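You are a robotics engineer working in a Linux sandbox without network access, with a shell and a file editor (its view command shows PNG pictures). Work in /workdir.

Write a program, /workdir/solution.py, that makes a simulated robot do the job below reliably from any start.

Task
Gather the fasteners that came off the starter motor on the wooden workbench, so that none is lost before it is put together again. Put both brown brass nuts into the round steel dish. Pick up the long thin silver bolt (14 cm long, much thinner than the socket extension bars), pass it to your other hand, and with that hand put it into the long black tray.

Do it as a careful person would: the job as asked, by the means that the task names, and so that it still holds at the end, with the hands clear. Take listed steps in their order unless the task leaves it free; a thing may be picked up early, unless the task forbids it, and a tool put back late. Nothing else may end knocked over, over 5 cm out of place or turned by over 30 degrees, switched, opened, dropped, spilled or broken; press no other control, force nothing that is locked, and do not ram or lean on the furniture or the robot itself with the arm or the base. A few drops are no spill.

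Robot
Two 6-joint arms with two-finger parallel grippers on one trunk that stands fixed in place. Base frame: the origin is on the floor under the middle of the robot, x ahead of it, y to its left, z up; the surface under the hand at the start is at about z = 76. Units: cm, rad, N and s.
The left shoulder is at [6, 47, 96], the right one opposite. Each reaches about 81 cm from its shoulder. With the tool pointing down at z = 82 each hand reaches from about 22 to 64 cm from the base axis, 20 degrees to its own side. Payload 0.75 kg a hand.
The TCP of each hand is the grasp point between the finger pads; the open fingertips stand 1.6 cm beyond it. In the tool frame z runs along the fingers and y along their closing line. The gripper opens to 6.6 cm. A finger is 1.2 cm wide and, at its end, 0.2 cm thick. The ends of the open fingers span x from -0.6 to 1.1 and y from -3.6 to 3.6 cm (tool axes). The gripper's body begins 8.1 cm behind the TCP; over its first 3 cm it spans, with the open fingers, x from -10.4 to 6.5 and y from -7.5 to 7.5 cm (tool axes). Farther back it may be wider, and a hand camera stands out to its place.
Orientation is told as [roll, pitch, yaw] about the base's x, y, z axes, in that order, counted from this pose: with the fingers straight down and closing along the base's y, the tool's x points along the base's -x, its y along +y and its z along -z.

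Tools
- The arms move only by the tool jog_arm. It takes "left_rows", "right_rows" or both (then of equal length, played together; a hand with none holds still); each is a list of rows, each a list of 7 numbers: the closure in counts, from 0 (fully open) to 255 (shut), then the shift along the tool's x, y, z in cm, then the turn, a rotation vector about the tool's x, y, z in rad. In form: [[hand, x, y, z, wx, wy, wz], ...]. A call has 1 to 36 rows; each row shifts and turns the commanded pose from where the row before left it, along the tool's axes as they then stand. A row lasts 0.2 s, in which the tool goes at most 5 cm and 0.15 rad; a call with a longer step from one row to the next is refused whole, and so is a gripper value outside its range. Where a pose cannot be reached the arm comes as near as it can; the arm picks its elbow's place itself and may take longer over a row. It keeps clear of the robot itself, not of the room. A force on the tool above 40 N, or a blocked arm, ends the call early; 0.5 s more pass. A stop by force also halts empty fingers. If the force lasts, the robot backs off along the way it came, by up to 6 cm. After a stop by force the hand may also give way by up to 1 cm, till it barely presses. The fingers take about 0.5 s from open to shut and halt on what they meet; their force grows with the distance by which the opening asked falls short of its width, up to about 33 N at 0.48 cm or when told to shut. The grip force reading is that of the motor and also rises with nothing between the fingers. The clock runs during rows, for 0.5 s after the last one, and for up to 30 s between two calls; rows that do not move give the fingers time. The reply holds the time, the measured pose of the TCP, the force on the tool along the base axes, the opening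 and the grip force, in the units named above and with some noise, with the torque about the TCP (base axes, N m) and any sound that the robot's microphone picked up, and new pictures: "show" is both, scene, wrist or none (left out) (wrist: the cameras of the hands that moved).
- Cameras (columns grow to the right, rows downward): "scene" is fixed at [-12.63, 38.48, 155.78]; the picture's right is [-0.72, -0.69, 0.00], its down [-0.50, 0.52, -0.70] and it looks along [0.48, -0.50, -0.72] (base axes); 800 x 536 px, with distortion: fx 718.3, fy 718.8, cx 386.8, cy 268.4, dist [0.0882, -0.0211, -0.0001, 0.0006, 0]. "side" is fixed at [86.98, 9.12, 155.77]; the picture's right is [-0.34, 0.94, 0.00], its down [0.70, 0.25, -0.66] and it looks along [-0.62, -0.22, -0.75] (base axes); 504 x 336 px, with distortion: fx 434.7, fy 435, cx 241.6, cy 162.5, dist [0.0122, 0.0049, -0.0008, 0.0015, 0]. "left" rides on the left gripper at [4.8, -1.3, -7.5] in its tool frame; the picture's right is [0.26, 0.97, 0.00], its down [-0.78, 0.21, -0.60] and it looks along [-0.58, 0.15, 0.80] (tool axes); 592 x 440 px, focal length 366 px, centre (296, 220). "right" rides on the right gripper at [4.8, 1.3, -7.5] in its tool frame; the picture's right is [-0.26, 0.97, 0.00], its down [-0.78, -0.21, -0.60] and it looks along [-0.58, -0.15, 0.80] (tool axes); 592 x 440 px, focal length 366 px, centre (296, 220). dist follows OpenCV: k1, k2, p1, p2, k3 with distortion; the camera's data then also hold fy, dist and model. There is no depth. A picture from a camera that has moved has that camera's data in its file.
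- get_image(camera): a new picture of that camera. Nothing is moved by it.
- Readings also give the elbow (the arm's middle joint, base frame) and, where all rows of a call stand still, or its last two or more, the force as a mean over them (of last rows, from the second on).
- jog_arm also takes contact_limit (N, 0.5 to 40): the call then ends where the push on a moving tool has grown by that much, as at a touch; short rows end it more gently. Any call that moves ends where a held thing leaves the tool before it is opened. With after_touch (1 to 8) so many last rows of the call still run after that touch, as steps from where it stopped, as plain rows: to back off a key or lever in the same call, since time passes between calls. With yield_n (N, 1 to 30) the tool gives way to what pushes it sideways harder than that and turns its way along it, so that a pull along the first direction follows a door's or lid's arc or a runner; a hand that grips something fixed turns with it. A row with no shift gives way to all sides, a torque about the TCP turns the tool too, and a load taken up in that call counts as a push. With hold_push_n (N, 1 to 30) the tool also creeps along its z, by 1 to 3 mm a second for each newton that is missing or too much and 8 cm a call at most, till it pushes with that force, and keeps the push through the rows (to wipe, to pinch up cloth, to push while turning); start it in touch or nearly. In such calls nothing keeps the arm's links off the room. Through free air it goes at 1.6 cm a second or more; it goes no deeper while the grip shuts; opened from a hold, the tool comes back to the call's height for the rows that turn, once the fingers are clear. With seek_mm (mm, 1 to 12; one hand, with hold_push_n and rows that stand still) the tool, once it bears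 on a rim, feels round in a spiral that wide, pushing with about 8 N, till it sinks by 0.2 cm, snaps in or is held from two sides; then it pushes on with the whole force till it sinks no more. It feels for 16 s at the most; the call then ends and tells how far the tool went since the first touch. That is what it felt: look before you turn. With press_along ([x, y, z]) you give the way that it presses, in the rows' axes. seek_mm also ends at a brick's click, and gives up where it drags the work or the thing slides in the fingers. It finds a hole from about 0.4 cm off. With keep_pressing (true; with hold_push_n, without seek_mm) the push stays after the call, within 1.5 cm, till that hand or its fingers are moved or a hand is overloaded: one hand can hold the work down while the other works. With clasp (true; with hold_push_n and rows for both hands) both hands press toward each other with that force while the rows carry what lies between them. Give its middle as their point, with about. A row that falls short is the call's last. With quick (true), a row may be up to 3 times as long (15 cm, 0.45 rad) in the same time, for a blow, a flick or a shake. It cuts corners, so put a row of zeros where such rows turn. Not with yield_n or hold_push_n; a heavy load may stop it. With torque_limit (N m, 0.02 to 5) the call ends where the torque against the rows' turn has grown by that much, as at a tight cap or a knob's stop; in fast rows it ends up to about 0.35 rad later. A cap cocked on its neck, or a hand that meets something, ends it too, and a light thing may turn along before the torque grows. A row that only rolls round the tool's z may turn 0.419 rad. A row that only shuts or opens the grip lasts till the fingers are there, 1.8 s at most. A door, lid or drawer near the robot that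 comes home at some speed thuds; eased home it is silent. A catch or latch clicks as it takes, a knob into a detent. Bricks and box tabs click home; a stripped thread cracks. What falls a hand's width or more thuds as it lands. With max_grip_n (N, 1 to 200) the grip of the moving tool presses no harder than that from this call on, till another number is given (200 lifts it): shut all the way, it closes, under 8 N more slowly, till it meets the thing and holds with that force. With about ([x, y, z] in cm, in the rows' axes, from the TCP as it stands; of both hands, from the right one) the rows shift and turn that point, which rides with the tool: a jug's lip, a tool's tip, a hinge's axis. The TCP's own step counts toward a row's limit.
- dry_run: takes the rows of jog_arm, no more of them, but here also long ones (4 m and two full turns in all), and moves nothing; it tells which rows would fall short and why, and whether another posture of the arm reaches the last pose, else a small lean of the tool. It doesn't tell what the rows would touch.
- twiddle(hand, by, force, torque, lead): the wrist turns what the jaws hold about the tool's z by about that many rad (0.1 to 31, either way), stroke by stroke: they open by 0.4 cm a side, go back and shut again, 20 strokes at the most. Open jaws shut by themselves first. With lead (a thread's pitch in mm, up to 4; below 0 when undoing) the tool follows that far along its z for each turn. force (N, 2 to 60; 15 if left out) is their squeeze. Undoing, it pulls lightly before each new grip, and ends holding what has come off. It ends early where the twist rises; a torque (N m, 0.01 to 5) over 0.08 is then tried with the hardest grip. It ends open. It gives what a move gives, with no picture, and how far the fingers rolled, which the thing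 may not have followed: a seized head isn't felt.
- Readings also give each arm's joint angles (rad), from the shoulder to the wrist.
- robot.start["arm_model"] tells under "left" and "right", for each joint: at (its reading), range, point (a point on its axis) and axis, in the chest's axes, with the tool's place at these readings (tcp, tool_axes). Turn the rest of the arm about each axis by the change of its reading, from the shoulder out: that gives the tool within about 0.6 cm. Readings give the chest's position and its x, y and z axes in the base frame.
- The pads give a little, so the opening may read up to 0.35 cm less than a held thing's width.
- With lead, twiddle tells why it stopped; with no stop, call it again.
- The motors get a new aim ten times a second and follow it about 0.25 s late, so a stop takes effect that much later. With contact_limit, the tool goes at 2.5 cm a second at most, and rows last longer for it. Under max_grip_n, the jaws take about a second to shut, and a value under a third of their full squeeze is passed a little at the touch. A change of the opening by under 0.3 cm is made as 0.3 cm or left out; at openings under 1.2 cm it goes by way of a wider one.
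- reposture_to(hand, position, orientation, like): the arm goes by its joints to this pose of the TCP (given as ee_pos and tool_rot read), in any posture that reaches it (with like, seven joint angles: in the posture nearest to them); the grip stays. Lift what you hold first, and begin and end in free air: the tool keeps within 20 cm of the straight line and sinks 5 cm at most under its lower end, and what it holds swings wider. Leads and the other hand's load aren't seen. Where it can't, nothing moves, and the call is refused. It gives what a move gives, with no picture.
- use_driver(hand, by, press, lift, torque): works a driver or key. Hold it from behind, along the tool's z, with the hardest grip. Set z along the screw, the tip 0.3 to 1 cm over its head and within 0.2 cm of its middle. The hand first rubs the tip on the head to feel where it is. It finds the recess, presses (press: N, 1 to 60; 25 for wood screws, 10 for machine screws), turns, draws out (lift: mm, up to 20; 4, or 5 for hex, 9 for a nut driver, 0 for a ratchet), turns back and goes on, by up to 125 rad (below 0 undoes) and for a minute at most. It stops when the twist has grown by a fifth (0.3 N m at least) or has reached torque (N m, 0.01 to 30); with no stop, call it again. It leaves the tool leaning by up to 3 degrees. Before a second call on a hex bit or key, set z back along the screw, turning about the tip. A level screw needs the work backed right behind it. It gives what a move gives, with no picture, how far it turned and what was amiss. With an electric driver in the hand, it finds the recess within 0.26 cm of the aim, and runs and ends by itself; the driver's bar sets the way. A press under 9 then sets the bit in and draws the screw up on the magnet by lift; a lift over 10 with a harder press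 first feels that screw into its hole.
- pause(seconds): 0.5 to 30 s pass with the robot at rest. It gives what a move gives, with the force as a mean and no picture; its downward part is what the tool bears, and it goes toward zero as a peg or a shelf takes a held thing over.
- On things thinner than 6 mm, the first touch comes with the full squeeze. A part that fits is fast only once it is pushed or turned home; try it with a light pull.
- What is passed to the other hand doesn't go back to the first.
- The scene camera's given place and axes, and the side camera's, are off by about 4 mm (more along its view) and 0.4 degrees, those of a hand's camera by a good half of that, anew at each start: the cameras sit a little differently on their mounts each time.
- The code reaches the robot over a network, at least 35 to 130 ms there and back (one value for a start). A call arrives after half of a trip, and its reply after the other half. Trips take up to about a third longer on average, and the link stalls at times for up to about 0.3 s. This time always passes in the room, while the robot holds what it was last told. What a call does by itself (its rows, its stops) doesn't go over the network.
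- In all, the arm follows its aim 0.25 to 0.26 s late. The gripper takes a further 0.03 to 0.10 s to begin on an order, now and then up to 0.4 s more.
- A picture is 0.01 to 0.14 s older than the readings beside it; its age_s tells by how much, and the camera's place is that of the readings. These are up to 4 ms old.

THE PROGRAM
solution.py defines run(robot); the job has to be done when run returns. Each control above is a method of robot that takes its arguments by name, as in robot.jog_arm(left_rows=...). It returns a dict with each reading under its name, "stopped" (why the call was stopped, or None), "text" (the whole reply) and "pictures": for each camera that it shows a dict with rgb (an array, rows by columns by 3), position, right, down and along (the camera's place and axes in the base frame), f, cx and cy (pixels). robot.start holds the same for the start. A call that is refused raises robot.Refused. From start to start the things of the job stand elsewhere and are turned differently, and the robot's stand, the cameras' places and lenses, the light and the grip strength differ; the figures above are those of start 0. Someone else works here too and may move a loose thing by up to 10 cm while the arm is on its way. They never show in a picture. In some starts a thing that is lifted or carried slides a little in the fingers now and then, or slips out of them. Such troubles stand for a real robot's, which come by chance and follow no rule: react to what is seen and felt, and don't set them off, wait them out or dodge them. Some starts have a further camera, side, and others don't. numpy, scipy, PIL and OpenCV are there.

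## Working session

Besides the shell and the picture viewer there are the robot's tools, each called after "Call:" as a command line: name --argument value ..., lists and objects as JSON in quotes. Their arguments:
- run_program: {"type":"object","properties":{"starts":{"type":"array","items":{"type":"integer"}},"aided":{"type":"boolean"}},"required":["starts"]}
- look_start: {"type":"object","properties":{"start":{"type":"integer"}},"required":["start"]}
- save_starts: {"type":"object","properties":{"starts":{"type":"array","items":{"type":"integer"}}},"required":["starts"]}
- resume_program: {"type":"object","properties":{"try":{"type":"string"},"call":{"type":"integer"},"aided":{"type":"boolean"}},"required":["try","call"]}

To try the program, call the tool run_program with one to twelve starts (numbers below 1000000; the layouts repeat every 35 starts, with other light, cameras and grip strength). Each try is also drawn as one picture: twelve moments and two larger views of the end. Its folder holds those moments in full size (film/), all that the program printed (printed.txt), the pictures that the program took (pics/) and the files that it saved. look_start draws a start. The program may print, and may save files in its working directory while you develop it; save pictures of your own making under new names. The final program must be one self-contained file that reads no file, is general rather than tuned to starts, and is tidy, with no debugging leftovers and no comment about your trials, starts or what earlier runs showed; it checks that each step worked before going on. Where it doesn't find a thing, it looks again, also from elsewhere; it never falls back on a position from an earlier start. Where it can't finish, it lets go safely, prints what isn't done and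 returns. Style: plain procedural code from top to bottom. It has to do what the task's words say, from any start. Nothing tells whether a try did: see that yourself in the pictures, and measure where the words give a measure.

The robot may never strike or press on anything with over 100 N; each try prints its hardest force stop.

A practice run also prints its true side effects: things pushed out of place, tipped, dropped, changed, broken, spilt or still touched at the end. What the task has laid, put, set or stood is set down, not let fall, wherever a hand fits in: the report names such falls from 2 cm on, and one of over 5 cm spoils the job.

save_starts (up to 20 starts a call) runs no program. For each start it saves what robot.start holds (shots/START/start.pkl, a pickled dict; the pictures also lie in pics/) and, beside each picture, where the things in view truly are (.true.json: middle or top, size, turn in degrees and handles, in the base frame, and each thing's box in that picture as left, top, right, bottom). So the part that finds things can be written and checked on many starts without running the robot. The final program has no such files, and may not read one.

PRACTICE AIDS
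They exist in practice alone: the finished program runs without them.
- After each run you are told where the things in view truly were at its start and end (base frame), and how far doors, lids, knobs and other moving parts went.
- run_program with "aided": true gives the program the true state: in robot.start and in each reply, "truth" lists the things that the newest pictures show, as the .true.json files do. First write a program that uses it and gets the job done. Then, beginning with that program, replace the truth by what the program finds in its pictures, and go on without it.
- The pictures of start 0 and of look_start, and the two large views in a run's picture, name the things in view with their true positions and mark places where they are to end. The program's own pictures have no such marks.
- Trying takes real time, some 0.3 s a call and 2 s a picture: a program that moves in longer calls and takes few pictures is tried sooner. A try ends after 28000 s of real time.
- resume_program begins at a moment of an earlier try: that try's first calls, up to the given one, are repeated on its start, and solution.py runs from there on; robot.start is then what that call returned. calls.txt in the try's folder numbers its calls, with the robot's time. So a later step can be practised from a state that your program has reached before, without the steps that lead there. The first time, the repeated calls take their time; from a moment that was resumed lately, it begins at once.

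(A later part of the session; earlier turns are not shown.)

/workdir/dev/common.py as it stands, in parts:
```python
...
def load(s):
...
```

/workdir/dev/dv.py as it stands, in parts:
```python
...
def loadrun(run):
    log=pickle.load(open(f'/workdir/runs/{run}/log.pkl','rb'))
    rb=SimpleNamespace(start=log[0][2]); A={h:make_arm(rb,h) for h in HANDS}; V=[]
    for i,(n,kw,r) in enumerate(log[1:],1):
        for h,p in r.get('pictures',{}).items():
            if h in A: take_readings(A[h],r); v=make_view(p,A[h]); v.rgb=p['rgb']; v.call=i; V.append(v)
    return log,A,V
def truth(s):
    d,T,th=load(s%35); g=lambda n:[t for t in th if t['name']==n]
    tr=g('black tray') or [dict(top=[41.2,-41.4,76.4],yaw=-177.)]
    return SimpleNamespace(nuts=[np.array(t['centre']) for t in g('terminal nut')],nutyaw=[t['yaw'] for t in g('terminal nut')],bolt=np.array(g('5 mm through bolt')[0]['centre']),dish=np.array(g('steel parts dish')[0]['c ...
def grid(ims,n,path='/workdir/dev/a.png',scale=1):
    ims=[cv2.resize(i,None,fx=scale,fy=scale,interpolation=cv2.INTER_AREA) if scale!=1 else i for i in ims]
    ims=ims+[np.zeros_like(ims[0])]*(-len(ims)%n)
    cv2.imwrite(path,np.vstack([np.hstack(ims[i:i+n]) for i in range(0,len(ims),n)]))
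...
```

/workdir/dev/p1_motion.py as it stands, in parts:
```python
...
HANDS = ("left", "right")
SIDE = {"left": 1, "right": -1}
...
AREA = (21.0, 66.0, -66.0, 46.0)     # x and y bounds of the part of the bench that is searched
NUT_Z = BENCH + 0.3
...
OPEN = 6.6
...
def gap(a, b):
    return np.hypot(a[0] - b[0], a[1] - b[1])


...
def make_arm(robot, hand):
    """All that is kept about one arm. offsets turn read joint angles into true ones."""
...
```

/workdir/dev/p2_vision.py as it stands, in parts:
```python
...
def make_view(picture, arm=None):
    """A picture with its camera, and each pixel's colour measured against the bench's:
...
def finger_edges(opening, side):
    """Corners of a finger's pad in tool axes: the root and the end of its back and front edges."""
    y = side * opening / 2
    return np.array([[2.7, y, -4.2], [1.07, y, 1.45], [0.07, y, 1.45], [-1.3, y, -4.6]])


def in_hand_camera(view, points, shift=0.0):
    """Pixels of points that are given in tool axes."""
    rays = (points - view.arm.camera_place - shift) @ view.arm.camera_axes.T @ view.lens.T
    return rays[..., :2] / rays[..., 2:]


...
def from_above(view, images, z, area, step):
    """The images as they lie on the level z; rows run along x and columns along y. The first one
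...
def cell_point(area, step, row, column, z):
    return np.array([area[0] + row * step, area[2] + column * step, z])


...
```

```bash
cd /workdir && cat dev/p2_vision.py && cat dev/dv.py && cat dev/wrap.py && cat dev/common.py && cat dev/replay.py
```

```text
# ---------------------------------------------------------------- pictures

def make_view(picture, arm=None):
    """A picture with its camera, and each pixel's colour measured against the bench's:
    grey is 0 on the bench and 1 on steel or black, brown rises on brass, light is log brightness."""
    rgb = picture["rgb"].astype(np.float32)
    lens = np.array([[picture["f"], 0, picture["cx"]],
                     [0, picture.get("fy", picture["f"]), picture["cy"]], [0, 0, 1.0]])
    if "dist" in picture:
        rgb = cv2.undistort(rgb, lens, np.array(picture["dist"], float))
    view = SimpleNamespace(lens=lens, arm=arm, origin=np.array(picture["position"]),
                           axes=np.array([picture["right"], picture["down"], picture["along"]]),
                           valid=np.zeros(rgb.shape[:2], np.float32))
    view.valid[2:-2, 2:-2] = 1
    logs = np.log(cv2.GaussianBlur(rgb, (0, 0), 0.6) + 3)
    yellow = (logs[..., 0] + logs[..., 1]) / 2 - logs[..., 2]
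    wood = (yellow > 0.17) & (logs[..., 1] > 3.7) & (np.abs(logs[..., 0] - logs[..., 1]) < 0.22)
    if wood.mean() > 0.08 or arm is None or arm.bench_colour is None:
        bench = np.median(logs[wood] if wood.any() else logs.reshape(-1, 3), axis=0)
    else:
        bench = arm.bench_colour
    view.grey = 1 - yellow / max((bench[0] + bench[1]) / 2 - bench[2], 0.15)
    view.brown = (logs[..., 0] - logs[..., 1]) - (bench[0] - bench[1])
    view.light = logs.mean(axis=2) - bench.mean()
    if arm is not None:
        arm.bench_colour, view.joints, view.opening = bench, arm.joints, arm.opening
        place_view(view)
        hide_fingers(view)
    return view


def place_view(view):
    arm = view.arm
    tcp, axes = forward(arm, view.joints + arm.offsets)
    view.origin, view.axes = tcp + axes @ arm.camera_place, arm.camera_axes @ axes.T


def finger_edges(opening, side):
    """Corners of a finger's pad in tool axes: the root and the end of its back and front edges."""
    y = side * opening / 2
    return np.array([[2.7, y, -4.2], [1.07, y, 1.45], [0.07, y, 1.45], [-1.3, y, -4.6]])


def in_hand_camera(view, points, shift=0.0):
    """Pixels of points that are given in tool axes."""
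    rays = (points - view.arm.camera_place - shift) @ view.arm.camera_axes.T @ view.lens.T
    return rays[..., :2] / rays[..., 2:]


def hide_fingers(view):
    covered = np.zeros(view.valid.shape, np.uint8)
    for side in (1, -1):
        _, back, front, root = in_hand_camera(view, finger_edges(view.opening, side))
        slope = 0.45 if side == SIDE[view.arm.hand] else -0.02
        corners = [back, front, front + 900 * unit(root - front), back + [side * 900, 900],
                   back + [side * 900, 900 * slope]]
        cv2.fillPoly(covered, [np.round(corners).astype(np.int32)], 1)
    view.valid[cv2.dilate(covered, np.ones((9, 9))) > 0] = 0


def look(arm):
    play(arm, np.zeros((2, 6)), show=True)
    return make_view(arm.reply["pictures"][arm.hand], arm)


def project(view, points):
    rays = (points - view.origin) @ view.axes.T @ view.lens.T
    return np.where(rays[..., 2:] > 1, rays[..., :2] / np.maximum(rays[..., 2:], 1), -1e3)


def ray(view, pixel):
    return np.linalg.solve(view.lens, [pixel[0], pixel[1], 1]) @ view.axes


def on_plane(view, pixel, z):
    direction = ray(view, pixel)
    return view.origin + direction * (z - view.origin[2]) / direction[2]


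def sample(image, pixels):
    return ndimage.map_coordinates(image, [pixels[..., 1], pixels[..., 0]], order=1)


def sees(view, points):
    return sample(view.valid, project(view, np.atleast_2d(points))) > 0.99


def from_above(view, images, z, area, step):
    """The images as they lie on the level z; rows run along x and columns along y. The first one
    returned tells where the view shows that level, near enough and steeply enough to be of use."""
    xs, ys = np.arange(area[0], area[1], step), np.arange(area[2], area[3], step)
    corner = np.array([xs[0], ys[0], z]) - view.origin
    mapping = view.lens @ view.axes @ np.c_[[0, step, 0], [step, 0, 0], corner]
    tops = [cv2.warpPerspective(np.float32(image), mapping, (len(ys), len(xs)),
                                flags=cv2.INTER_LINEAR | cv2.WARP_INVERSE_MAP)
            for image in [view.valid, *images]]
    dx, dy = xs[:, None] - view.origin[0], ys - view.origin[1]
    ahead = dx * view.axes[2, 0] + dy * view.axes[2, 1] + corner[2] * view.axes[2, 2] > 1
    tops[0] = np.float32((tops[0] > 0.99) & ahead & (np.hypot(dx, dy) < -2.4 * corner[2]))
    return tops


def cell_point(area, step, row, column, z):
    return np.array([area[0] + row * step, area[2] + column * step, z])


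def around(point, reach):
    return point[0] - reach, point[0] + reach, point[1] - reach, point[1] + reach


def climb(score, start, steps):
    """Compass search for a maximum of score, with one set of step sizes after another."""
    best = np.array(start, float)
    for level_index, sizes in enumerate(steps):
        value = score(best, level_index)
        for _ in range(12):
            trials = [best + sign * move_by for move_by in np.diag(sizes) if move_by.any()
                      for sign in (1, -1)]
            values = [score(trial, level_index) for trial in trials]
            if max(values) <= value:
                break
            best, value = trials[int(np.argmax(values))], max(values)
    return best


def fit_camera_mount(arm, views):
    """Shift the hand camera on its mount until the fingers' edges lie where the views show them."""
    ends = np.array([finger_edges(OPEN, side) for side in (1, -1)])
    ends[:, 0, 1] += [0.15, -1.0] if arm.hand == "left" else [1.0, -0.15]
    shares = np.linspace(0.1, 0.9, 12)[:, None]
    dark = np.min([np.clip(view.grey, 0, 1) * (view.light < -0.4) for view in views], axis=0)

    def contrast(shift, width):
        total = 0.0
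        for side, corners in zip((1, -1), in_hand_camera(views[0], ends, shift)):
            for a, b in ((corners[1], corners[0]), (corners[2], corners[1]), (corners[3], corners[2])):
                if np.linalg.norm(b - a) > 150:
                    a, b = (a, a + 150 * unit(b - a)) if a[1] < b[1] else (b + 150 * unit(a - b), b)
                inward = side * unit(np.array([a[1] - b[1], b[0] - a[0]]))
                across = np.linspace(0.2, 1, 5)[:, None, None] * width * inward
                line = a + shares * (b - a)
                total += np.mean(sample(dark, line + across) - sample(dark, line - across))
        return total - 0.3 * (shift @ shift)

    widths = (24, 10, 4, 2)
    arm.camera_place = arm.camera_place + climb(
        lambda shift, i: contrast(shift, widths[i]), np.zeros(3),
        [np.full(3, size) for size in (0.12, 0.06, 0.03, 0.015)])
import sys,pickle; sys.path.insert(0,'/workdir/dev')
from common import load
for f in('p1_motion','p2_vision','p3_job'):
    try: exec(compile(open(f'/workdir/dev/{f}.py').read(),f,'exec'))
    except FileNotFoundError: pass
np.set_printoptions(precision=2,suppress=True,linewidth=220)
def loadrun(run):
    log=pickle.load(open(f'/workdir/runs/{run}/log.pkl','rb'))
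    rb=SimpleNamespace(start=log[0][2]); A={h:make_arm(rb,h) for h in HANDS}; V=[]
    for i,(n,kw,r) in enumerate(log[1:],1):
        for h,p in r.get('pictures',{}).items():
            if h in A: take_readings(A[h],r); v=make_view(p,A[h]); v.rgb=p['rgb']; v.call=i; V.append(v)
    return log,A,V
def truth(s):
    d,T,th=load(s%35); g=lambda n:[t for t in th if t['name']==n]
    tr=g('black tray') or [dict(top=[41.2,-41.4,76.4],yaw=-177.)]
    return SimpleNamespace(nuts=[np.array(t['centre']) for t in g('terminal nut')],nutyaw=[t['yaw'] for t in g('terminal nut')],bolt=np.array(g('5 mm through bolt')[0]['centre']),dish=np.array(g('steel parts dish')[0]['centre']),tray=np.array(tr[0]['top']),trayyaw=tr[0]['yaw'])
def grid(ims,n,path='/workdir/dev/a.png',scale=1):
    ims=[cv2.resize(i,None,fx=scale,fy=scale,interpolation=cv2.INTER_AREA) if scale!=1 else i for i in ims]
    ims=ims+[np.zeros_like(ims[0])]*(-len(ims)%n)
    cv2.imwrite(path,np.vstack([np.hstack(ims[i:i+n]) for i in range(0,len(ims),n)]))
def u8(a,lo,hi): return cv2.cvtColor(np.uint8(np.clip((a-lo)/(hi-lo),0,1)*255),cv2.COLOR_GRAY2BGR)


# ---- development only: record every reply
import pickle as _pickle, traceback as _tb
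class _Rec:
    def __init__(s, r): s.r = r; s.start = r.start; s.Refused = r.Refused; s.log = [('start', {}, r.start)]
    def __getattr__(s, n):
        f = getattr(s.r, n)
        def g(**kw):
            out = f(**kw); s.log.append((n, kw, out)); return out
        return g
_run = run
def run(robot):
    np.set_printoptions(precision=2, suppress=True, linewidth=200)
    rec = _Rec(robot)
    try: _run(rec)
    except Exception: _tb.print_exc(); print(_tb.format_exc())
    _pickle.dump(rec.log, open('log.pkl', 'wb'))

import pickle, json, glob, os, numpy as np, cv2
def load(s):
    d=pickle.load(open(f'/workdir/shots/{s}/start.pkl','rb'))
    T={}
    seen=set(); things=[]
    for f in sorted(glob.glob(f'/workdir/shots/{s}/pics/*.true.json')):
        cam=os.path.basename(f)[4:-10]
        th=json.load(open(f))['things']; T[cam]=th
        for t in th:
            k=(t['name'],tuple(t.get('centre',t.get('top',[]))))
            if k not in seen: seen.add(k); things.append(t)
    return d,T,things
from scipy.spatial.transform import Rotation as Rot
D=np.diag([-1.,1,-1])
def rot(rpy): return Rot.from_euler('xyz',rpy).as_matrix()@D
def loadpic(path):
    c=json.load(open(path[:-4]+'.json')); c={k:(np.array(v) if isinstance(v,list) else v) for k,v in c.items()}
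    c['rgb']=cv2.imread(path)[:,:,::-1].copy(); return c
def proj(c,P):
    P=np.atleast_2d(P)-c['position']; R=np.array([c['right'],c['down'],c['along']]); Q=P@R.T
    x,y=Q[:,0]/Q[:,2],Q[:,1]/Q[:,2]
    if 'dist' in c:
        k1,k2,p1,p2,k3=c['dist']; r2=x*x+y*y; s=1+k1*r2+k2*r2**2+k3*r2**3
        x,y=x*s+2*p1*x*y+p2*(r2+2*x*x),y*s+p1*(r2+2*y*y)+2*p2*x*y
    return np.c_[c['cx']+c['f']*x,c['cy']+c.get('fy',c['f'])*y]
import sys,pickle; sys.path.insert(0,'/workdir/dev')
from p1_motion import *
np.set_printoptions(precision=0,suppress=True,linewidth=220)
log=pickle.load(open(sys.argv[1]+'/log.pkl','rb'))
rb=SimpleNamespace(start=log[0][2]); A={h:make_arm(rb,h) for h in HANDS}
C={h:forward(A[h],A[h].joints) for h in HANDS}
for i,(n,kw,r) in enumerate(log[1:],1):
    h=kw.get('hand') or ('left' if 'left_rows' in kw else 'right'); a=A[h]; q0=a.joints; c0=inverse(a,*C[h])
    p,R=C[h]
    if n=='jog_arm':
        for row in kw[h+'_rows']: p=p+R@row[1:4]; R=R@turn(row[4:])
    else: p,R=forward(a,a.joints)
    C[h]=(p,R); take_readings(a,r); c=inverse(a,p,R)
    if int(sys.argv[2])<=i<int(sys.argv[3]): print(i,n[:3],h[0],'dcmd',(c-c0)*1000,'dq',(a.joints-q0)*1000,'lag',(c-a.joints)*1000,'Fz',r[h+'_wrist_force'][2])
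```

View /workdir/start0/pics/000_scene.png

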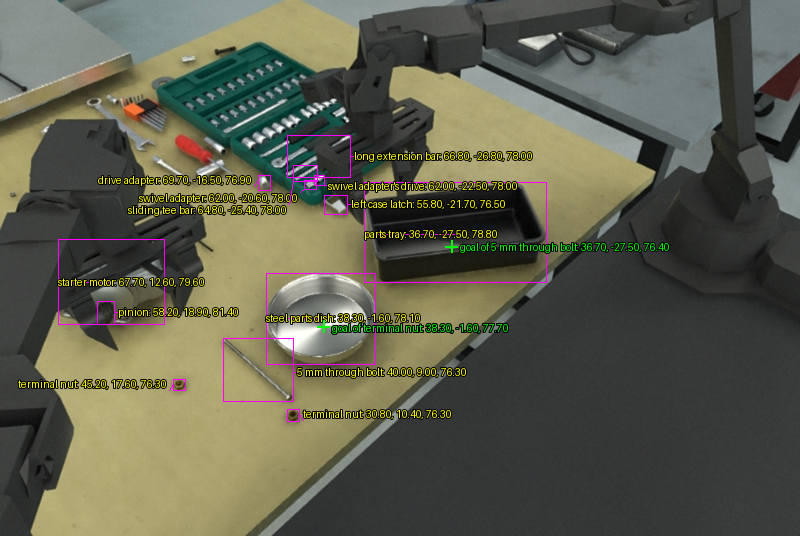

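```bash
cd /workdir && cat > dev/t2.py <<'EOF'
exec(open('/workdir/dev/dv.py').read())
log,A,V=loadrun('007_start13')
grid([v.rgb[:,:,::-1].copy() for v in V],3,scale=0.9)
for v in V: print(v.arm.hand, v.origin)
print(truth(13))
EOF
python dev/t2.py; tail -40 solution.py | head -30
```

```text
left [ 22.54  28.66 110.15]
left [ 24.02  12.98 112.31]
left [ 23.02  -1.39 107.58]
left [ 34.92  30.25 107.98]
right [ 24.14 -23.15 112.24]
right [ 22.88  -2.95 108.95]
right [ 23.71   0.75 102.99]
right [ 33.35 -16.17 105.31]
right [ 22.63 -40.9  110.1 ]
namespace(nuts=[array([52. , 15.1, 76.3]), array([52.1, 18.4, 76.3])], nutyaw=[-63.0, 80.0], bolt=array([40. ,  4. , 76.3]), dish=array([ 31.4, -14.2,  78.1]), tray=array([ 36.1, -37.4,  76.4]), trayyaw=165.0)
def set_opening(arm, opening):
    arm.closure = round(255 * (1 - opening / OPEN))
    play(arm, np.zeros((3, 6)))
POSES=[('left',(27,30,101),0,0),('left',(27,14,103),0,-8),('left',(27,1,99),10,0),('left',(38,27,99),-65,0),
       ('right',(27,-24,103),0,-8),('right',(27,-4,100),0,0),('right',(29,2,95),25,8),('right',(36,-12,97),70,5),('right',(27,-42,101),0,0)]
def run(robot):
    A={h:make_arm(robot,h) for h in HANDS}
    move(A['right'],np.array([27,-42,101.]),DOWN)
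    for h,t,yaw,pit in POSES:
        a=A[h]; take_readings(a,robot.pause(seconds=0.5)) if 0 else None
        move(a,np.array(t,float),tool_axes(np.radians(yaw),np.radians(pit))); play(a,np.zeros((2,6)),show=True)
        print(h,'err',pose(a)[0]-t,'lag',(a.command-a.joints)*1000)
    rng=np.random.default_rng(0)
    for h in HANDS:
        a=A[h]; t=np.array([38,SIDE[h]*12,90.]); 
        for i in range(5):
            n=len(robot.log); move(a,t,DOWN,within=0.1); print(h,len(robot.log)-n,'err',pose(a)[0]-t,'lag',(a.command-a.joints)*1000); t=t+rng.normal(0,0.5,3)
        r=a.reply; r=robot.reposture_to(hand=h,position=r[h+'_ee_pos'],orientation=r[h+'_tool_rot']); a.command=a.joints; take_readings(a,r)
        for dz in(1.5,-1.5):
            move(a,t+[0,0,dz],DOWN); print('after reposture lag',(a.command-a.joints)*1000)
        move(a,np.array([30,SIDE[h]*35,101.]),DOWN)


# ---- development only: record every reply
import pickle as _pickle, traceback as _tb
class _Rec:
    def __init__(s, r): s.r = r; s.start = r.start; s.Refused = r.Refused; s.log = [('start', {}, r.start)]
    def __getattr__(s, n):
        f = getattr(s.r, n)
        def g(**kw):
```

View /workdir/dev/a.png

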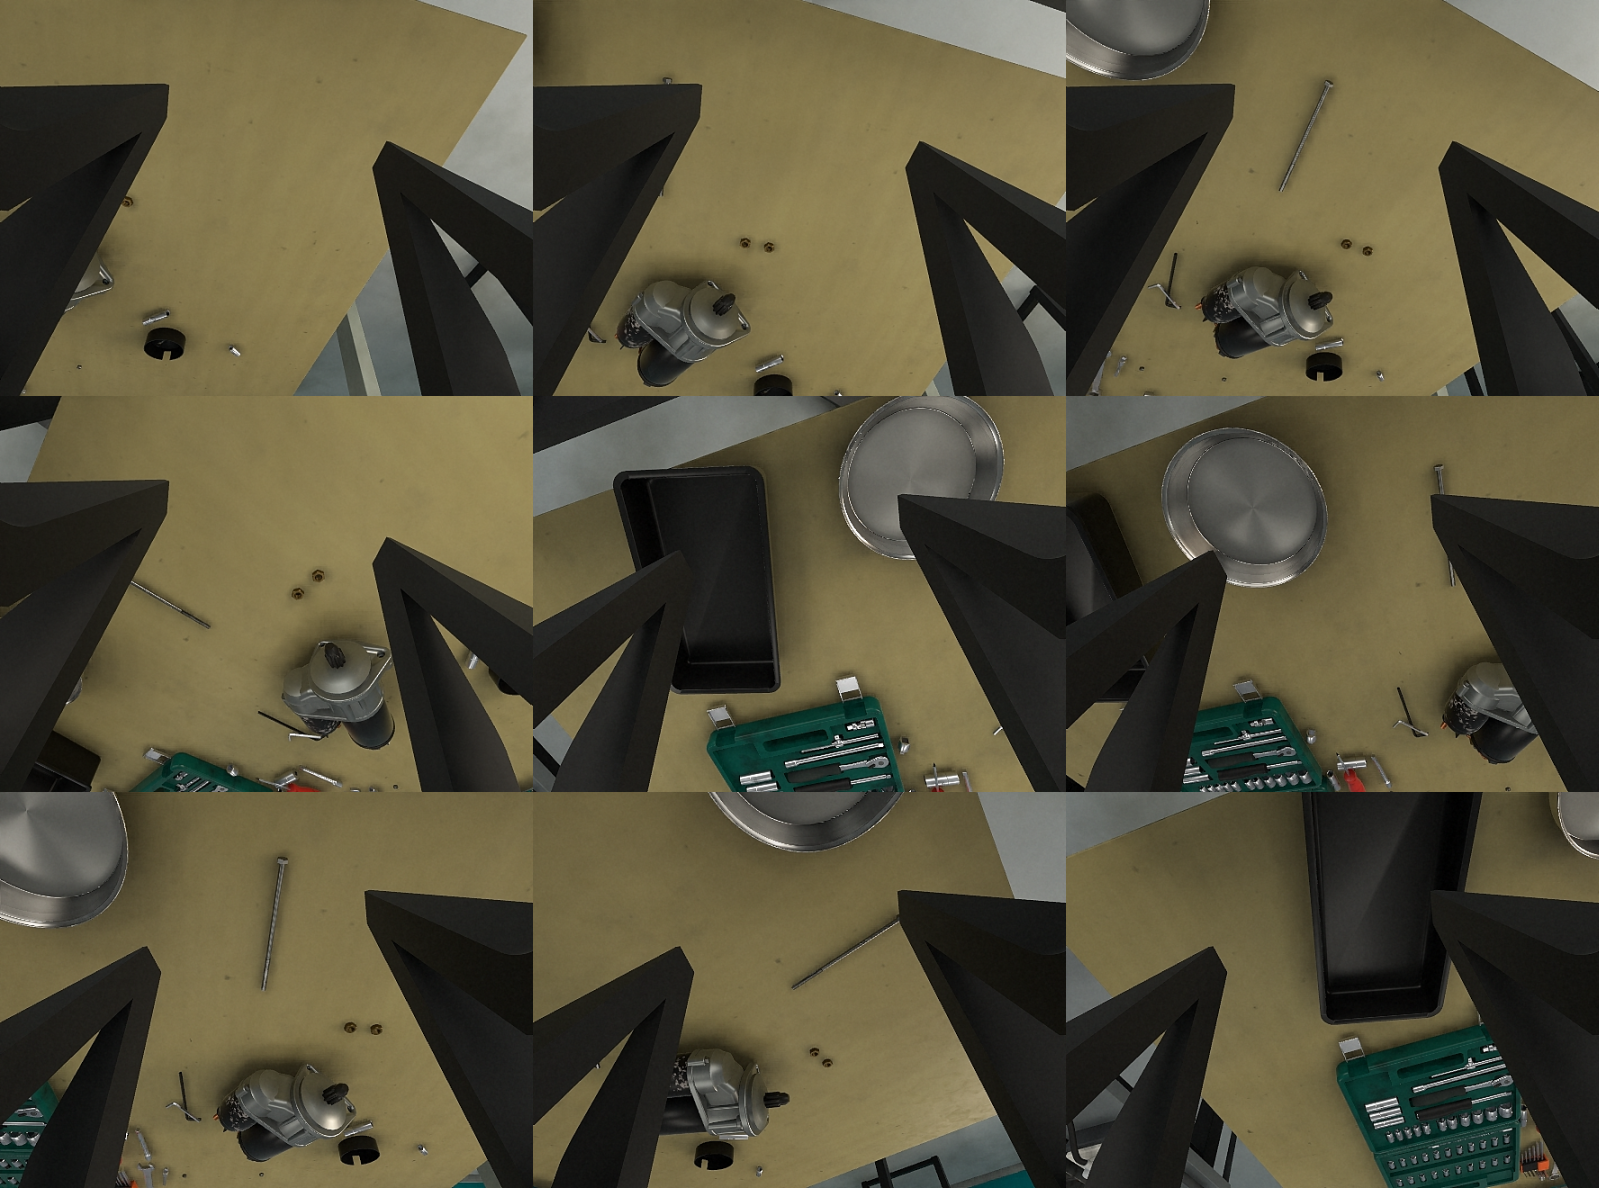

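```bash
cd /workdir && cat dev/t1.py; cat > dev/t2.py <<'EOF'
exec(open('/workdir/dev/dv.py').read())
# measure the fingers' silhouettes: fit lines to the front edges in several starts
for run in ['007_start13','007_start15','007_start24','007_start47']:
    log,A,V=loadrun(run)
    for h in HANDS:
        vs=[v for v in V if v.arm.hand==h]
        dark=np.min([np.clip(v.grey,0,1)*(v.light<-0.4) for v in vs],axis=0)
        out=[]
        for row in (170,200,240,280,320,360,400,430):
            d=ndimage.uniform_filter1d(dark[row-1:row+2].mean(0),3)>0.35
            l=np.where(d[:296])[0]; r=np.where(d[296:])[0]
            out.append((int(l.max()) if len(l) else -1,int(r.min()+296) if len(r) else -1))
        print(run,h,out)
        if run=='007_start13':
            for side in(1,-1): print(in_hand_camera(vs[0],finger_edges(6.6,side)).round(0).tolist())
EOF
python dev/t2.py
```

```text
exec(open('/workdir/dev/dv.py').read())
log,A,V=loadrun('007_start47')
for h in HANDS:
    c=A[h].camera_place.copy(); fit_camera_mount(A[h],[v for v in V if v.arm.hand==h]); print(A[h].camera_place-c)
log,A2,V=loadrun('007_start47')
ims=[]
for v in V:
    v.arm=A[v.arm.hand]; v.valid[2:-2,2:-2]=1; hide_fingers(v)
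    im=v.rgb[:,:,::-1].copy(); cs,_=cv2.findContours(np.uint8(v.valid),cv2.RETR_LIST,cv2.CHAIN_APPROX_NONE); cv2.drawContours(im,cs,-1,(0,0,255),1); ims.append(im)
ims+=[u8(V[1].grey,-0.5,1.5),u8(V[1].brown,-0.15,0.3),u8(V[4].grey,-0.5,1.5)]
grid(ims,3,scale=0.8)
007_start13 left [(161, 425), (145, 419), (124, 428), (103, 436), (82, 445), (60, 454), (39, 462), (24, 468)]
[[607.0, 273.0], [423.0, 168.0], [407.0, 197.0], [457.0, 443.0]]
[[45.0, 152.0], [179.0, 108.0], [177.0, 144.0], [68.0, 395.0]]
007_start13 right [(-1, 424), (176, 444), (167, 460), (159, 480), (150, 500), (141, 520), (133, 540), (127, 555)]
[[561.0, 139.0], [417.0, 102.0], [419.0, 139.0], [534.0, 388.0]]
[[-10.0, 267.0], [172.0, 164.0], [187.0, 194.0], [141.0, 439.0]]
007_start15 left [(165, -1), (149, 401), (128, 408), (108, 416), (88, 424), (67, 432), (46, 439), (31, 445)]
007_start15 right [(178, 442), (189, 459), (181, 481), (173, 502), (165, 525), (157, 546), (149, 568), (143, 584)]
007_start24 left [(151, -1), (135, 396), (114, 404), (93, 411), (70, 418), (47, 426), (26, 433), (10, 438)]
007_start24 right [(-1, 437), (191, 453), (184, 474), (176, 496), (169, 518), (161, 539), (154, 560), (148, 576)]
007_start47 left [(156, 412), (141, 404), (119, 411), (98, 419), (78, 427), (56, 435), (35, 442), (20, 447)]
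007_start47 right [(-1, 446), (199, 463), (193, 484), (185, 506), (177, 528), (171, 550), (164, 571), (158, 588)]
```

```bash
cd /workdir && cat > dev/t2.py <<'EOF'
exec(open('/workdir/dev/dv.py').read())
log,A,V=loadrun('007_start13')
v=V[0]; print(v.opening)
for side in (1,-1):
  for x in(-1.5,-1.3,-1,-0.7,-0.4,-0.1,0.2):
    a,b=in_hand_camera(v,np.array([[0.07,side*3.3,1.45],[x,side*3.3,-4.6]])); print(side,x,a.round(),b.round(),round((b-a)[0]/(b-a)[1],3))
EOF
python dev/t2.py
```

```text
6.61
1 -1.5 [407. 197.] [452. 448.] 0.177
1 -1.3 [407. 197.] [457. 443.] 0.203
1 -1 [407. 197.] [466. 436.] 0.246
1 -0.7 [407. 197.] [475. 428.] 0.294
1 -0.4 [407. 197.] [485. 420.] 0.348
1 -0.1 [407. 197.] [495. 411.] 0.41
1 0.2 [407. 197.] [506. 402.] 0.481
-1 -1.5 [177. 144.] [ 69. 402.] -0.418
-1 -1.3 [177. 144.] [ 68. 395.] -0.434
-1 -1 [177. 144.] [ 65. 385.] -0.461
-1 -0.7 [177. 144.] [ 63. 374.] -0.492
-1 -0.4 [177. 144.] [ 61. 363.] -0.53
-1 -0.1 [177. 144.] [ 58. 350.] -0.574
-1 0.2 [177. 144.] [ 55. 337.] -0.628
```

```bash
cd /workdir && python - <<'EOF'
import re
p='dev/p2_vision.py'; s=open(p).read()
s=s.replace('''def finger_edges(opening, side):
    """Corners of a finger's pad in tool axes: the root and the end of its back and front edges."""
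    y = side * opening / 2
    return np.array([[2.7, y, -4.2], [1.07, y, 1.45], [0.07, y, 1.45], [-1.3, y, -4.6]])
''','''def finger_edges(hand, opening, side):
    """Corners of a finger's outline in tool axes, as the hand's camera sees it: the root and the
    end of its back edge, then the end and the root of its front edge."""
    y, root = side * opening / 2, -1.3 if side == SIDE[hand] else -0.4
    return np.array([[2.7, y, -4.2], [1.07, y, 1.45], [0.07, y, 1.45], [root, y, -4.6]])
''')
s=s.replace("finger_edges(view.opening, side))","finger_edges(view.arm.hand, view.opening, side))")
s=s.replace("finger_edges(OPEN, side) for","finger_edges(arm.hand, OPEN, side) for")
open(p,'w').write(s)
EOF
cat > dev/t2.py <<'EOF'
exec(open('/workdir/dev/dv.py').read())
def disc(r0,r1,step):
    n=int(r1/step)+1; d=np.hypot(*np.mgrid[-n:n+1,-n:n+1])*step
    k=np.float32((d>=r0)&(d<=r1)); return k/k.sum()
def cands(view,z=NUT_Z,area=AREA,step=0.1):
    valid,*F=from_above(view,[np.clip(view.grey,-1.5,1),view.brown,view.light],z,area,step)
    core,ring=disc(0,0.65,step),disc(1.1,1.6,step)
    f=lambda a,k:cv2.filter2D(a,-1,k,borderType=cv2.BORDER_CONSTANT)
    vc,vr=f(valid,core),f(valid,ring)
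    I=[f(a*valid,core) for a in F]; O=[f(a*valid,ring)/np.maximum(vr,.01) for a in F]
    g,b,l=O[0]-I[0],I[1]-O[1],O[2]-I[2]
    sc=np.minimum(np.minimum(g/0.4,b/0.12),l/0.4)*(vc>0.99)*(vr>0.6)
    pk=np.argwhere((sc==cv2.dilate(sc,np.ones((15,15))))&(sc>0.15))
    return [(cell_point(area,step,r,c,z),np.array([sc[r,c],g[r,c],b[r,c],l[r,c],I[0][r,c],I[1][r,c],I[2][r,c],O[0][r,c],O[2][r,c]])) for r,c in pk]
TP=[];FP=[]
def add(s,v,tag):
    T=truth(s)
    for p,f in cands(v):
        d=min([gap(p,n) for n in T.nuts]+[99])
        (TP if d<4 and f[0]>0.3 else FP).append((f,s,tag,p,d))
for s in range(70):
    d,_,_=load(s); rb=SimpleNamespace(start=d)
    for h in HANDS: add(s,make_view(d['pictures'][h],make_arm(rb,h)),h)
for s in (11,13,15,24,47,61):
    log,A,V=loadrun(f'007_start{s}')
    for i,v in enumerate(V): add(s,v,i)
a=np.array([t[0] for t in TP]); print(len(TP)); print(np.percentile(a,[0,5,50,95,100],axis=0))
for t in sorted(TP,key=lambda t:t[0][0])[:8]: print(t)
print(len(FP))
for t in sorted(FP,key=lambda t:-t[0][0])[:15]: print(t)
EOF
time python dev/t2.py
```

```text
188
[[ 0.51  0.35  0.06  0.46 -1.15  0.06 -1.26 -0.07 -0.17]
 [ 0.82  0.65  0.1   0.62 -1.05  0.1  -1.16 -0.05 -0.13]
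 [ 1.1   0.88  0.13  0.89 -0.87  0.13 -0.93  0.01 -0.05]
 [ 1.44  1.08  0.17  1.07 -0.66  0.17 -0.62  0.07  0.03]
 [ 1.66  1.16  0.2   1.14 -0.33  0.2  -0.49  0.15  0.11]]
(array([ 0.51,  0.41,  0.06,  0.52, -0.45,  0.06, -0.57, -0.03, -0.05], dtype=float32), 21, 'right', array([38.4,  9.8, 76.3]), np.float64(2.0124611797498155))
(array([ 0.58,  0.35,  0.07,  0.46, -0.33,  0.07, -0.49,  0.02, -0.03], dtype=float32), 13, 0, array([52.5, 18. , 76.3]), np.float64(0.565685424949236))
(array([ 0.61,  0.46,  0.07,  0.55, -0.44,  0.07, -0.62,  0.02, -0.07], dtype=float32), 44, 'left', array([45.5,  9.4, 76.3]), np.float64(0.09999999999999432))
(array([ 0.62,  0.51,  0.07,  0.8 , -0.55,  0.08, -0.81, -0.05, -0.01], dtype=float32), 38, 'right', array([31.9,  9.9, 76.3]), np.float64(1.3038404810405335))
(array([ 0.66,  0.42,  0.08,  0.48, -0.34,  0.07, -0.57,  0.08, -0.09], dtype=float32), 47, 2, array([39.4, 19.3, 76.3]), np.float64(1.5132745950421445))
(array([ 0.68,  0.88,  0.08,  0.9 , -0.9 ,  0.08, -1.03, -0.02, -0.12], dtype=float32), 5, 'left', array([38.1, 22.6, 76.3]), np.float64(1.3999999999999986))
(array([ 0.77,  0.68,  0.09,  0.9 , -0.67,  0.09, -1.02,  0.01, -0.12], dtype=float32), 69, 'left', array([30.9, 17.8, 76.3]), np.float64(1.9313207915828041))
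(array([ 0.78,  0.76,  0.09,  0.84, -0.74,  0.09, -0.86,  0.02, -0.03], dtype=float32), 8, 'left', array([53.1, 21.5, 76.3]), np.float64(2.5298221281347035))
3660
(array([ 1.65,  0.71,  0.27,  0.66,  0.24, -0.04, -0.95,  0.95, -0.29], dtype=float32), 22, 'right', array([ 59.6, -16.9,  76.3]), np.float64(36.42471688290796))
(array([ 1.62,  0.7 ,  0.2 ,  0.65,  0.19, -0.03, -0.81,  0.9 , -0.16], dtype=float32), 62, 'right', array([ 59.3, -22.7,  76.3]), np.float64(37.489331815864624))
(array([ 1.59,  0.65,  0.25,  0.64,  0.31, -0.03, -0.64,  0.96, -0.01], dtype=float32), 50, 'right', array([ 60.1, -56.8,  76.3]), np.float64(54.70959696433524))
(array([ 1.52,  0.8 ,  0.3 ,  0.61,  0.  ,  0.  , -0.74,  0.81, -0.14], dtype=float32), 11, 7, array([ 58.5, -16.4,  76.3]), np.float64(37.066561750451044))
(array([ 1.5 ,  0.73,  0.26,  0.6 ,  0.24, -0.03, -0.74,  0.97, -0.14], dtype=float32), 11, 3, array([ 58.6, -18.9,  76.3]), np.float64(39.556668211567064))
(array([ 1.49,  0.65,  0.22,  0.6 ,  0.22, -0.02, -0.67,  0.87, -0.08], dtype=float32), 69, 'right', array([ 57.8, -18.2,  76.3]), np.float64(33.47730574583325))
(array([ 1.46,  0.65,  0.18,  0.59,  0.2 , -0.02, -0.66,  0.85, -0.08], dtype=float32), 21, 'right', array([ 58.6, -33.1,  76.3]), np.float64(47.86115335008132))
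(array([ 1.46,  0.69,  0.18,  0.58,  0.06, -0.  , -0.63,  0.75, -0.05], dtype=float32), 13, 4, array([ 61.3, -26.3,  76.3]), np.float64(42.43170984063687))
(array([ 1.45,  0.62,  0.17,  0.58,  0.08, -0.01, -0.8 ,  0.7 , -0.22], dtype=float32), 32, 'right', array([ 61.3, -19.8,  76.3]), np.float64(47.542086618069256))
(array([ 1.44,  0.61,  0.25,  0.58,  0.2 , -0.01, -0.68,  0.81, -0.11], dtype=float32), 34, 'right', array([ 57.6, -18. ,  76.3]), np.float64(33.24169069105842))
(array([ 1.43,  0.72,  0.32,  0.57,  0.14, -0.01, -0.78,  0.86, -0.21], dtype=float32), 11, 'right', array([ 58.7, -16.6,  76.3]), np.float64(37.29302883918118))
(array([ 1.42,  0.7 ,  0.19,  0.57,  0.2 , -0.02, -0.76,  0.89, -0.19], dtype=float32), 15, 4, array([ 59.8, -36.3,  76.3]), np.float64(38.492596690792375))
(array([ 1.42,  0.57,  0.18,  0.57,  0.33, -0.02, -0.66,  0.91, -0.09], dtype=float32), 35, 'right', array([ 58.7, -21.7,  76.3]), np.float64(41.55406117336788))
(array([ 1.41,  0.68,  0.17,  0.58,  0.17, -0.01, -0.74,  0.85, -0.16], dtype=float32), 45, 'right', array([ 61. , -16.9,  76.3]), np.float64(39.658164354896705))
(array([ 1.4 ,  0.64,  0.18,  0.56,  0.18, -0.02, -0.82,  0.82, -0.26], dtype=float32), 24, 8, array([ 64. , -42.3,  76.3]), np.float64(56.659068117998544))
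real	0m39.975s
user	0m35.855s
sys	0m2.502s
```

```bash
cd /workdir && sed -i 's|sc=np.minimum(np.minimum(g/0.4,b/0.12),l/0.4)|sc=np.min([g/0.8,-I[0]/0.8,I[1]/0.12,-I[2]/0.8],axis=0)|' dev/t2.py && time python dev/t2.py
```

```text
188
[[ 0.43  0.37  0.06  0.47 -1.17  0.06 -1.26 -0.08 -0.17]
 [ 0.72  0.65  0.1   0.64 -1.06  0.1  -1.16 -0.05 -0.13]
 [ 1.01  0.89  0.13  0.9  -0.88  0.13 -0.94  0.01 -0.05]
 [ 1.21  1.08  0.17  1.07 -0.66  0.17 -0.64  0.06  0.02]
 [ 1.33  1.19  0.2   1.15 -0.35  0.2  -0.5   0.12  0.11]]
(array([ 0.43,  0.43,  0.07,  0.51, -0.35,  0.07, -0.6 ,  0.08, -0.09], dtype=float32), 47, 2, array([39.3, 19.2, 76.3]), np.float64(1.6278820596099692))
(array([ 0.44,  0.37,  0.07,  0.47, -0.35,  0.07, -0.5 ,  0.02, -0.03], dtype=float32), 13, 0, array([52.2, 18.1, 76.3]), np.float64(0.31622776601682895))
(array([ 0.52,  0.41,  0.06,  0.52, -0.45,  0.06, -0.57, -0.03, -0.05], dtype=float32), 21, 'right', array([38.4,  9.8, 76.3]), np.float64(2.0124611797498155))
(array([ 0.56,  0.46,  0.07,  0.55, -0.44,  0.07, -0.62,  0.02, -0.07], dtype=float32), 44, 'left', array([45.5,  9.4, 76.3]), np.float64(0.09999999999999432))
(array([ 0.63,  0.51,  0.07,  0.8 , -0.55,  0.08, -0.81, -0.05, -0.01], dtype=float32), 38, 'right', array([31.9,  9.9, 76.3]), np.float64(1.3038404810405335))
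(array([ 0.67,  0.67,  0.11,  0.53, -0.62,  0.11, -0.53,  0.05, -0.  ], dtype=float32), 24, 'left', array([53.6, 13.5, 76.3]), np.float64(2.8861739379323663))
(array([ 0.68,  0.88,  0.08,  0.9 , -0.9 ,  0.08, -1.03, -0.02, -0.12], dtype=float32), 5, 'left', array([38.1, 22.6, 76.3]), np.float64(1.3999999999999986))
(array([ 0.7 ,  0.82,  0.11,  0.62, -0.69,  0.11, -0.56,  0.12,  0.06], dtype=float32), 47, 7, array([51.4, 14.5, 76.3]), np.float64(1.8027756377319968))
196
(array([ 1.05,  0.96,  0.13,  0.83, -0.93,  0.13, -0.84,  0.03, -0.01], dtype=float32), 51, 'left', array([46. , 14.7, 76.3]), np.float64(4.1773197148410866))
(array([ 0.98,  0.78,  0.14,  1.12, -0.81,  0.14, -1.23, -0.03, -0.11], dtype=float32), 28, 'right', array([29.3,  0.5, 76.3]), np.float64(4.346262762420146))
(array([ 0.89,  0.85,  0.12,  0.7 , -0.87,  0.13, -0.71, -0.02, -0.01], dtype=float32), 16, 'left', array([45.5, 14.4, 76.3]), np.float64(4.6270941205037115))
(array([ 0.76,  0.61,  0.06,  0.63, -0.61,  0.09, -2.33, -0.01, -1.7 ], dtype=float32), 47, 3, array([ 41.8, -38.5,  76.3]), np.float64(52.08349066642903))
(array([ 0.73,  0.58,  0.08,  0.73, -0.84,  0.09, -2.03, -0.25, -1.3 ], dtype=float32), 47, 3, array([ 50.2, -37.7,  76.3]), np.float64(50.50356423065604))
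(array([ 0.65,  0.52,  0.08,  0.48, -0.7 ,  0.11, -2.11, -0.18, -1.64], dtype=float32), 47, 3, array([ 46.1, -38. ,  76.3]), np.float64(51.01695796497474))
(array([ 0.53,  0.42,  0.06,  0.41, -0.49,  0.06, -1.64, -0.06, -1.24], dtype=float32), 11, 3, array([ 54.3, -34.1,  76.3]), np.float64(54.40919040015206))
(array([ 0.48,  0.45,  0.07,  0.6 , -0.46,  0.06, -2.19, -0.01, -1.59], dtype=float32), 11, 3, array([ 40.3, -25. ,  76.3]), np.float64(47.128441518896))
(array([ 0.43,  0.35,  0.05,  0.45, -0.52,  0.06, -1.78, -0.17, -1.32], dtype=float32), 11, 7, array([65.3, 13.9, 76.3]), np.float64(13.60000000000001))
(array([ 0.42,  0.57,  0.19, -0.2 , -0.33,  0.19, -0.36,  0.24, -0.57], dtype=float32), 16, 'left', array([64.5,  0.6, 76.3]), np.float64(19.602295783912652))
(array([ 0.42,  0.33,  0.06,  0.52, -0.61,  0.05, -2.14, -0.27, -1.62], dtype=float32), 11, 3, array([ 50.7, -29. ,  76.3]), np.float64(49.36851223198852))
(array([ 0.42,  0.4 ,  0.03,  0.52, -0.65,  0.05, -2.18, -0.25, -1.66], dtype=float32), 13, 3, array([ 47.8, -37.6,  76.3]), np.float64(52.8670975182107))
(array([ 0.4 ,  0.32,  0.04,  0.53, -0.53,  0.05, -2.18, -0.21, -1.65], dtype=float32), 47, 5, array([ 36. , -33.8,  76.3]), np.float64(48.893762383355195))
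(array([ 0.39,  0.31,  0.02,  0.43, -0.52,  0.05, -2.05, -0.21, -1.62], dtype=float32), 13, 3, array([ 45.6, -36.7,  76.3]), np.float64(52.193869371795))
(array([ 0.38,  0.3 ,  0.03,  0.58, -0.49,  0.05, -2.19, -0.19, -1.62], dtype=float32), 11, 3, array([ 48.9, -28.2,  76.3]), np.float64(48.69917863783741))
real	0m38.975s
user	0m35.504s
sys	0m2.141s
```

```bash
cd /workdir && ls runs/003_start0/pics | head -60; cat runs/003_start0/calls.txt | head -50
```

```text
000_left.json
000_left.png
000_right.json
000_right.png
000_scene.json
000_scene.png
000_side.json
000_side.png
042_left.json
042_left.png
042_scene.json
042_scene.png
043_left.json
043_left.png
044_left.json
044_left.png
045_left.json
045_left.png
046_left.json
046_left.png
048_left.json
048_left.png
049_left.json
049_left.png
050_left.json
050_left.png
051_left.json
051_left.png
051_scene.json
051_scene.png
073_left.json
073_left.png
073_scene.json
073_scene.png
1 0.8 s jog_arm
2 1.6 s jog_arm
3 2.5 s jog_arm
4 3.9 s jog_arm
5 4.8 s jog_arm
6 5.6 s jog_arm
7 6.5 s jog_arm
8 7.3 s jog_arm
9 8.1 s jog_arm
10 9.0 s jog_arm
11 9.8 s jog_arm
12 10.6 s jog_arm
13 11.5 s jog_arm
14 12.3 s jog_arm
15 13.1 s jog_arm
16 14.0 s jog_arm
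17 14.8 s jog_arm
18 15.6 s jog_arm
19 16.5 s jog_arm
20 17.3 s jog_arm
21 18.1 s jog_arm
22 18.9 s jog_arm
23 19.8 s jog_arm
24 20.6 s jog_arm
25 21.4 s jog_arm
26 22.3 s jog_arm
27 23.1 s jog_arm
28 23.9 s jog_arm
29 24.8 s jog_arm
30 25.6 s jog_arm
31 26.4 s jog_arm
32 27.2 s jog_arm
33 28.1 s jog_arm
34 28.9 s jog_arm
35 29.8 s jog_arm
36 30.8 s jog_arm
37 32.2 s jog_arm
38 33.9 s jog_arm
39 35.5 s jog_arm
40 37.1 s jog_arm
41 38.6 s jog_arm
42 40.4 s jog_arm
43 41.9 s jog_arm
44 43.5 s jog_arm
45 44.9 s jog_arm
46 45.8 s jog_arm
47 46.7 s jog_arm
48 47.5 s jog_arm
49 48.3 s jog_arm
50 49.2 s jog_arm
```

```bash
cd /workdir && cat > dev/t3.py <<'EOF'
exec(open('/workdir/dev/dv.py').read())
ims=[cv2.imread(f'/workdir/runs/003_start0/pics/{n:03d}_left.png') for n in (42,43,44,45,46,48,50,51,73)]
grid(ims,3,scale=0.8)
EOF
python dev/t3.py
```

```text
(no output)
```

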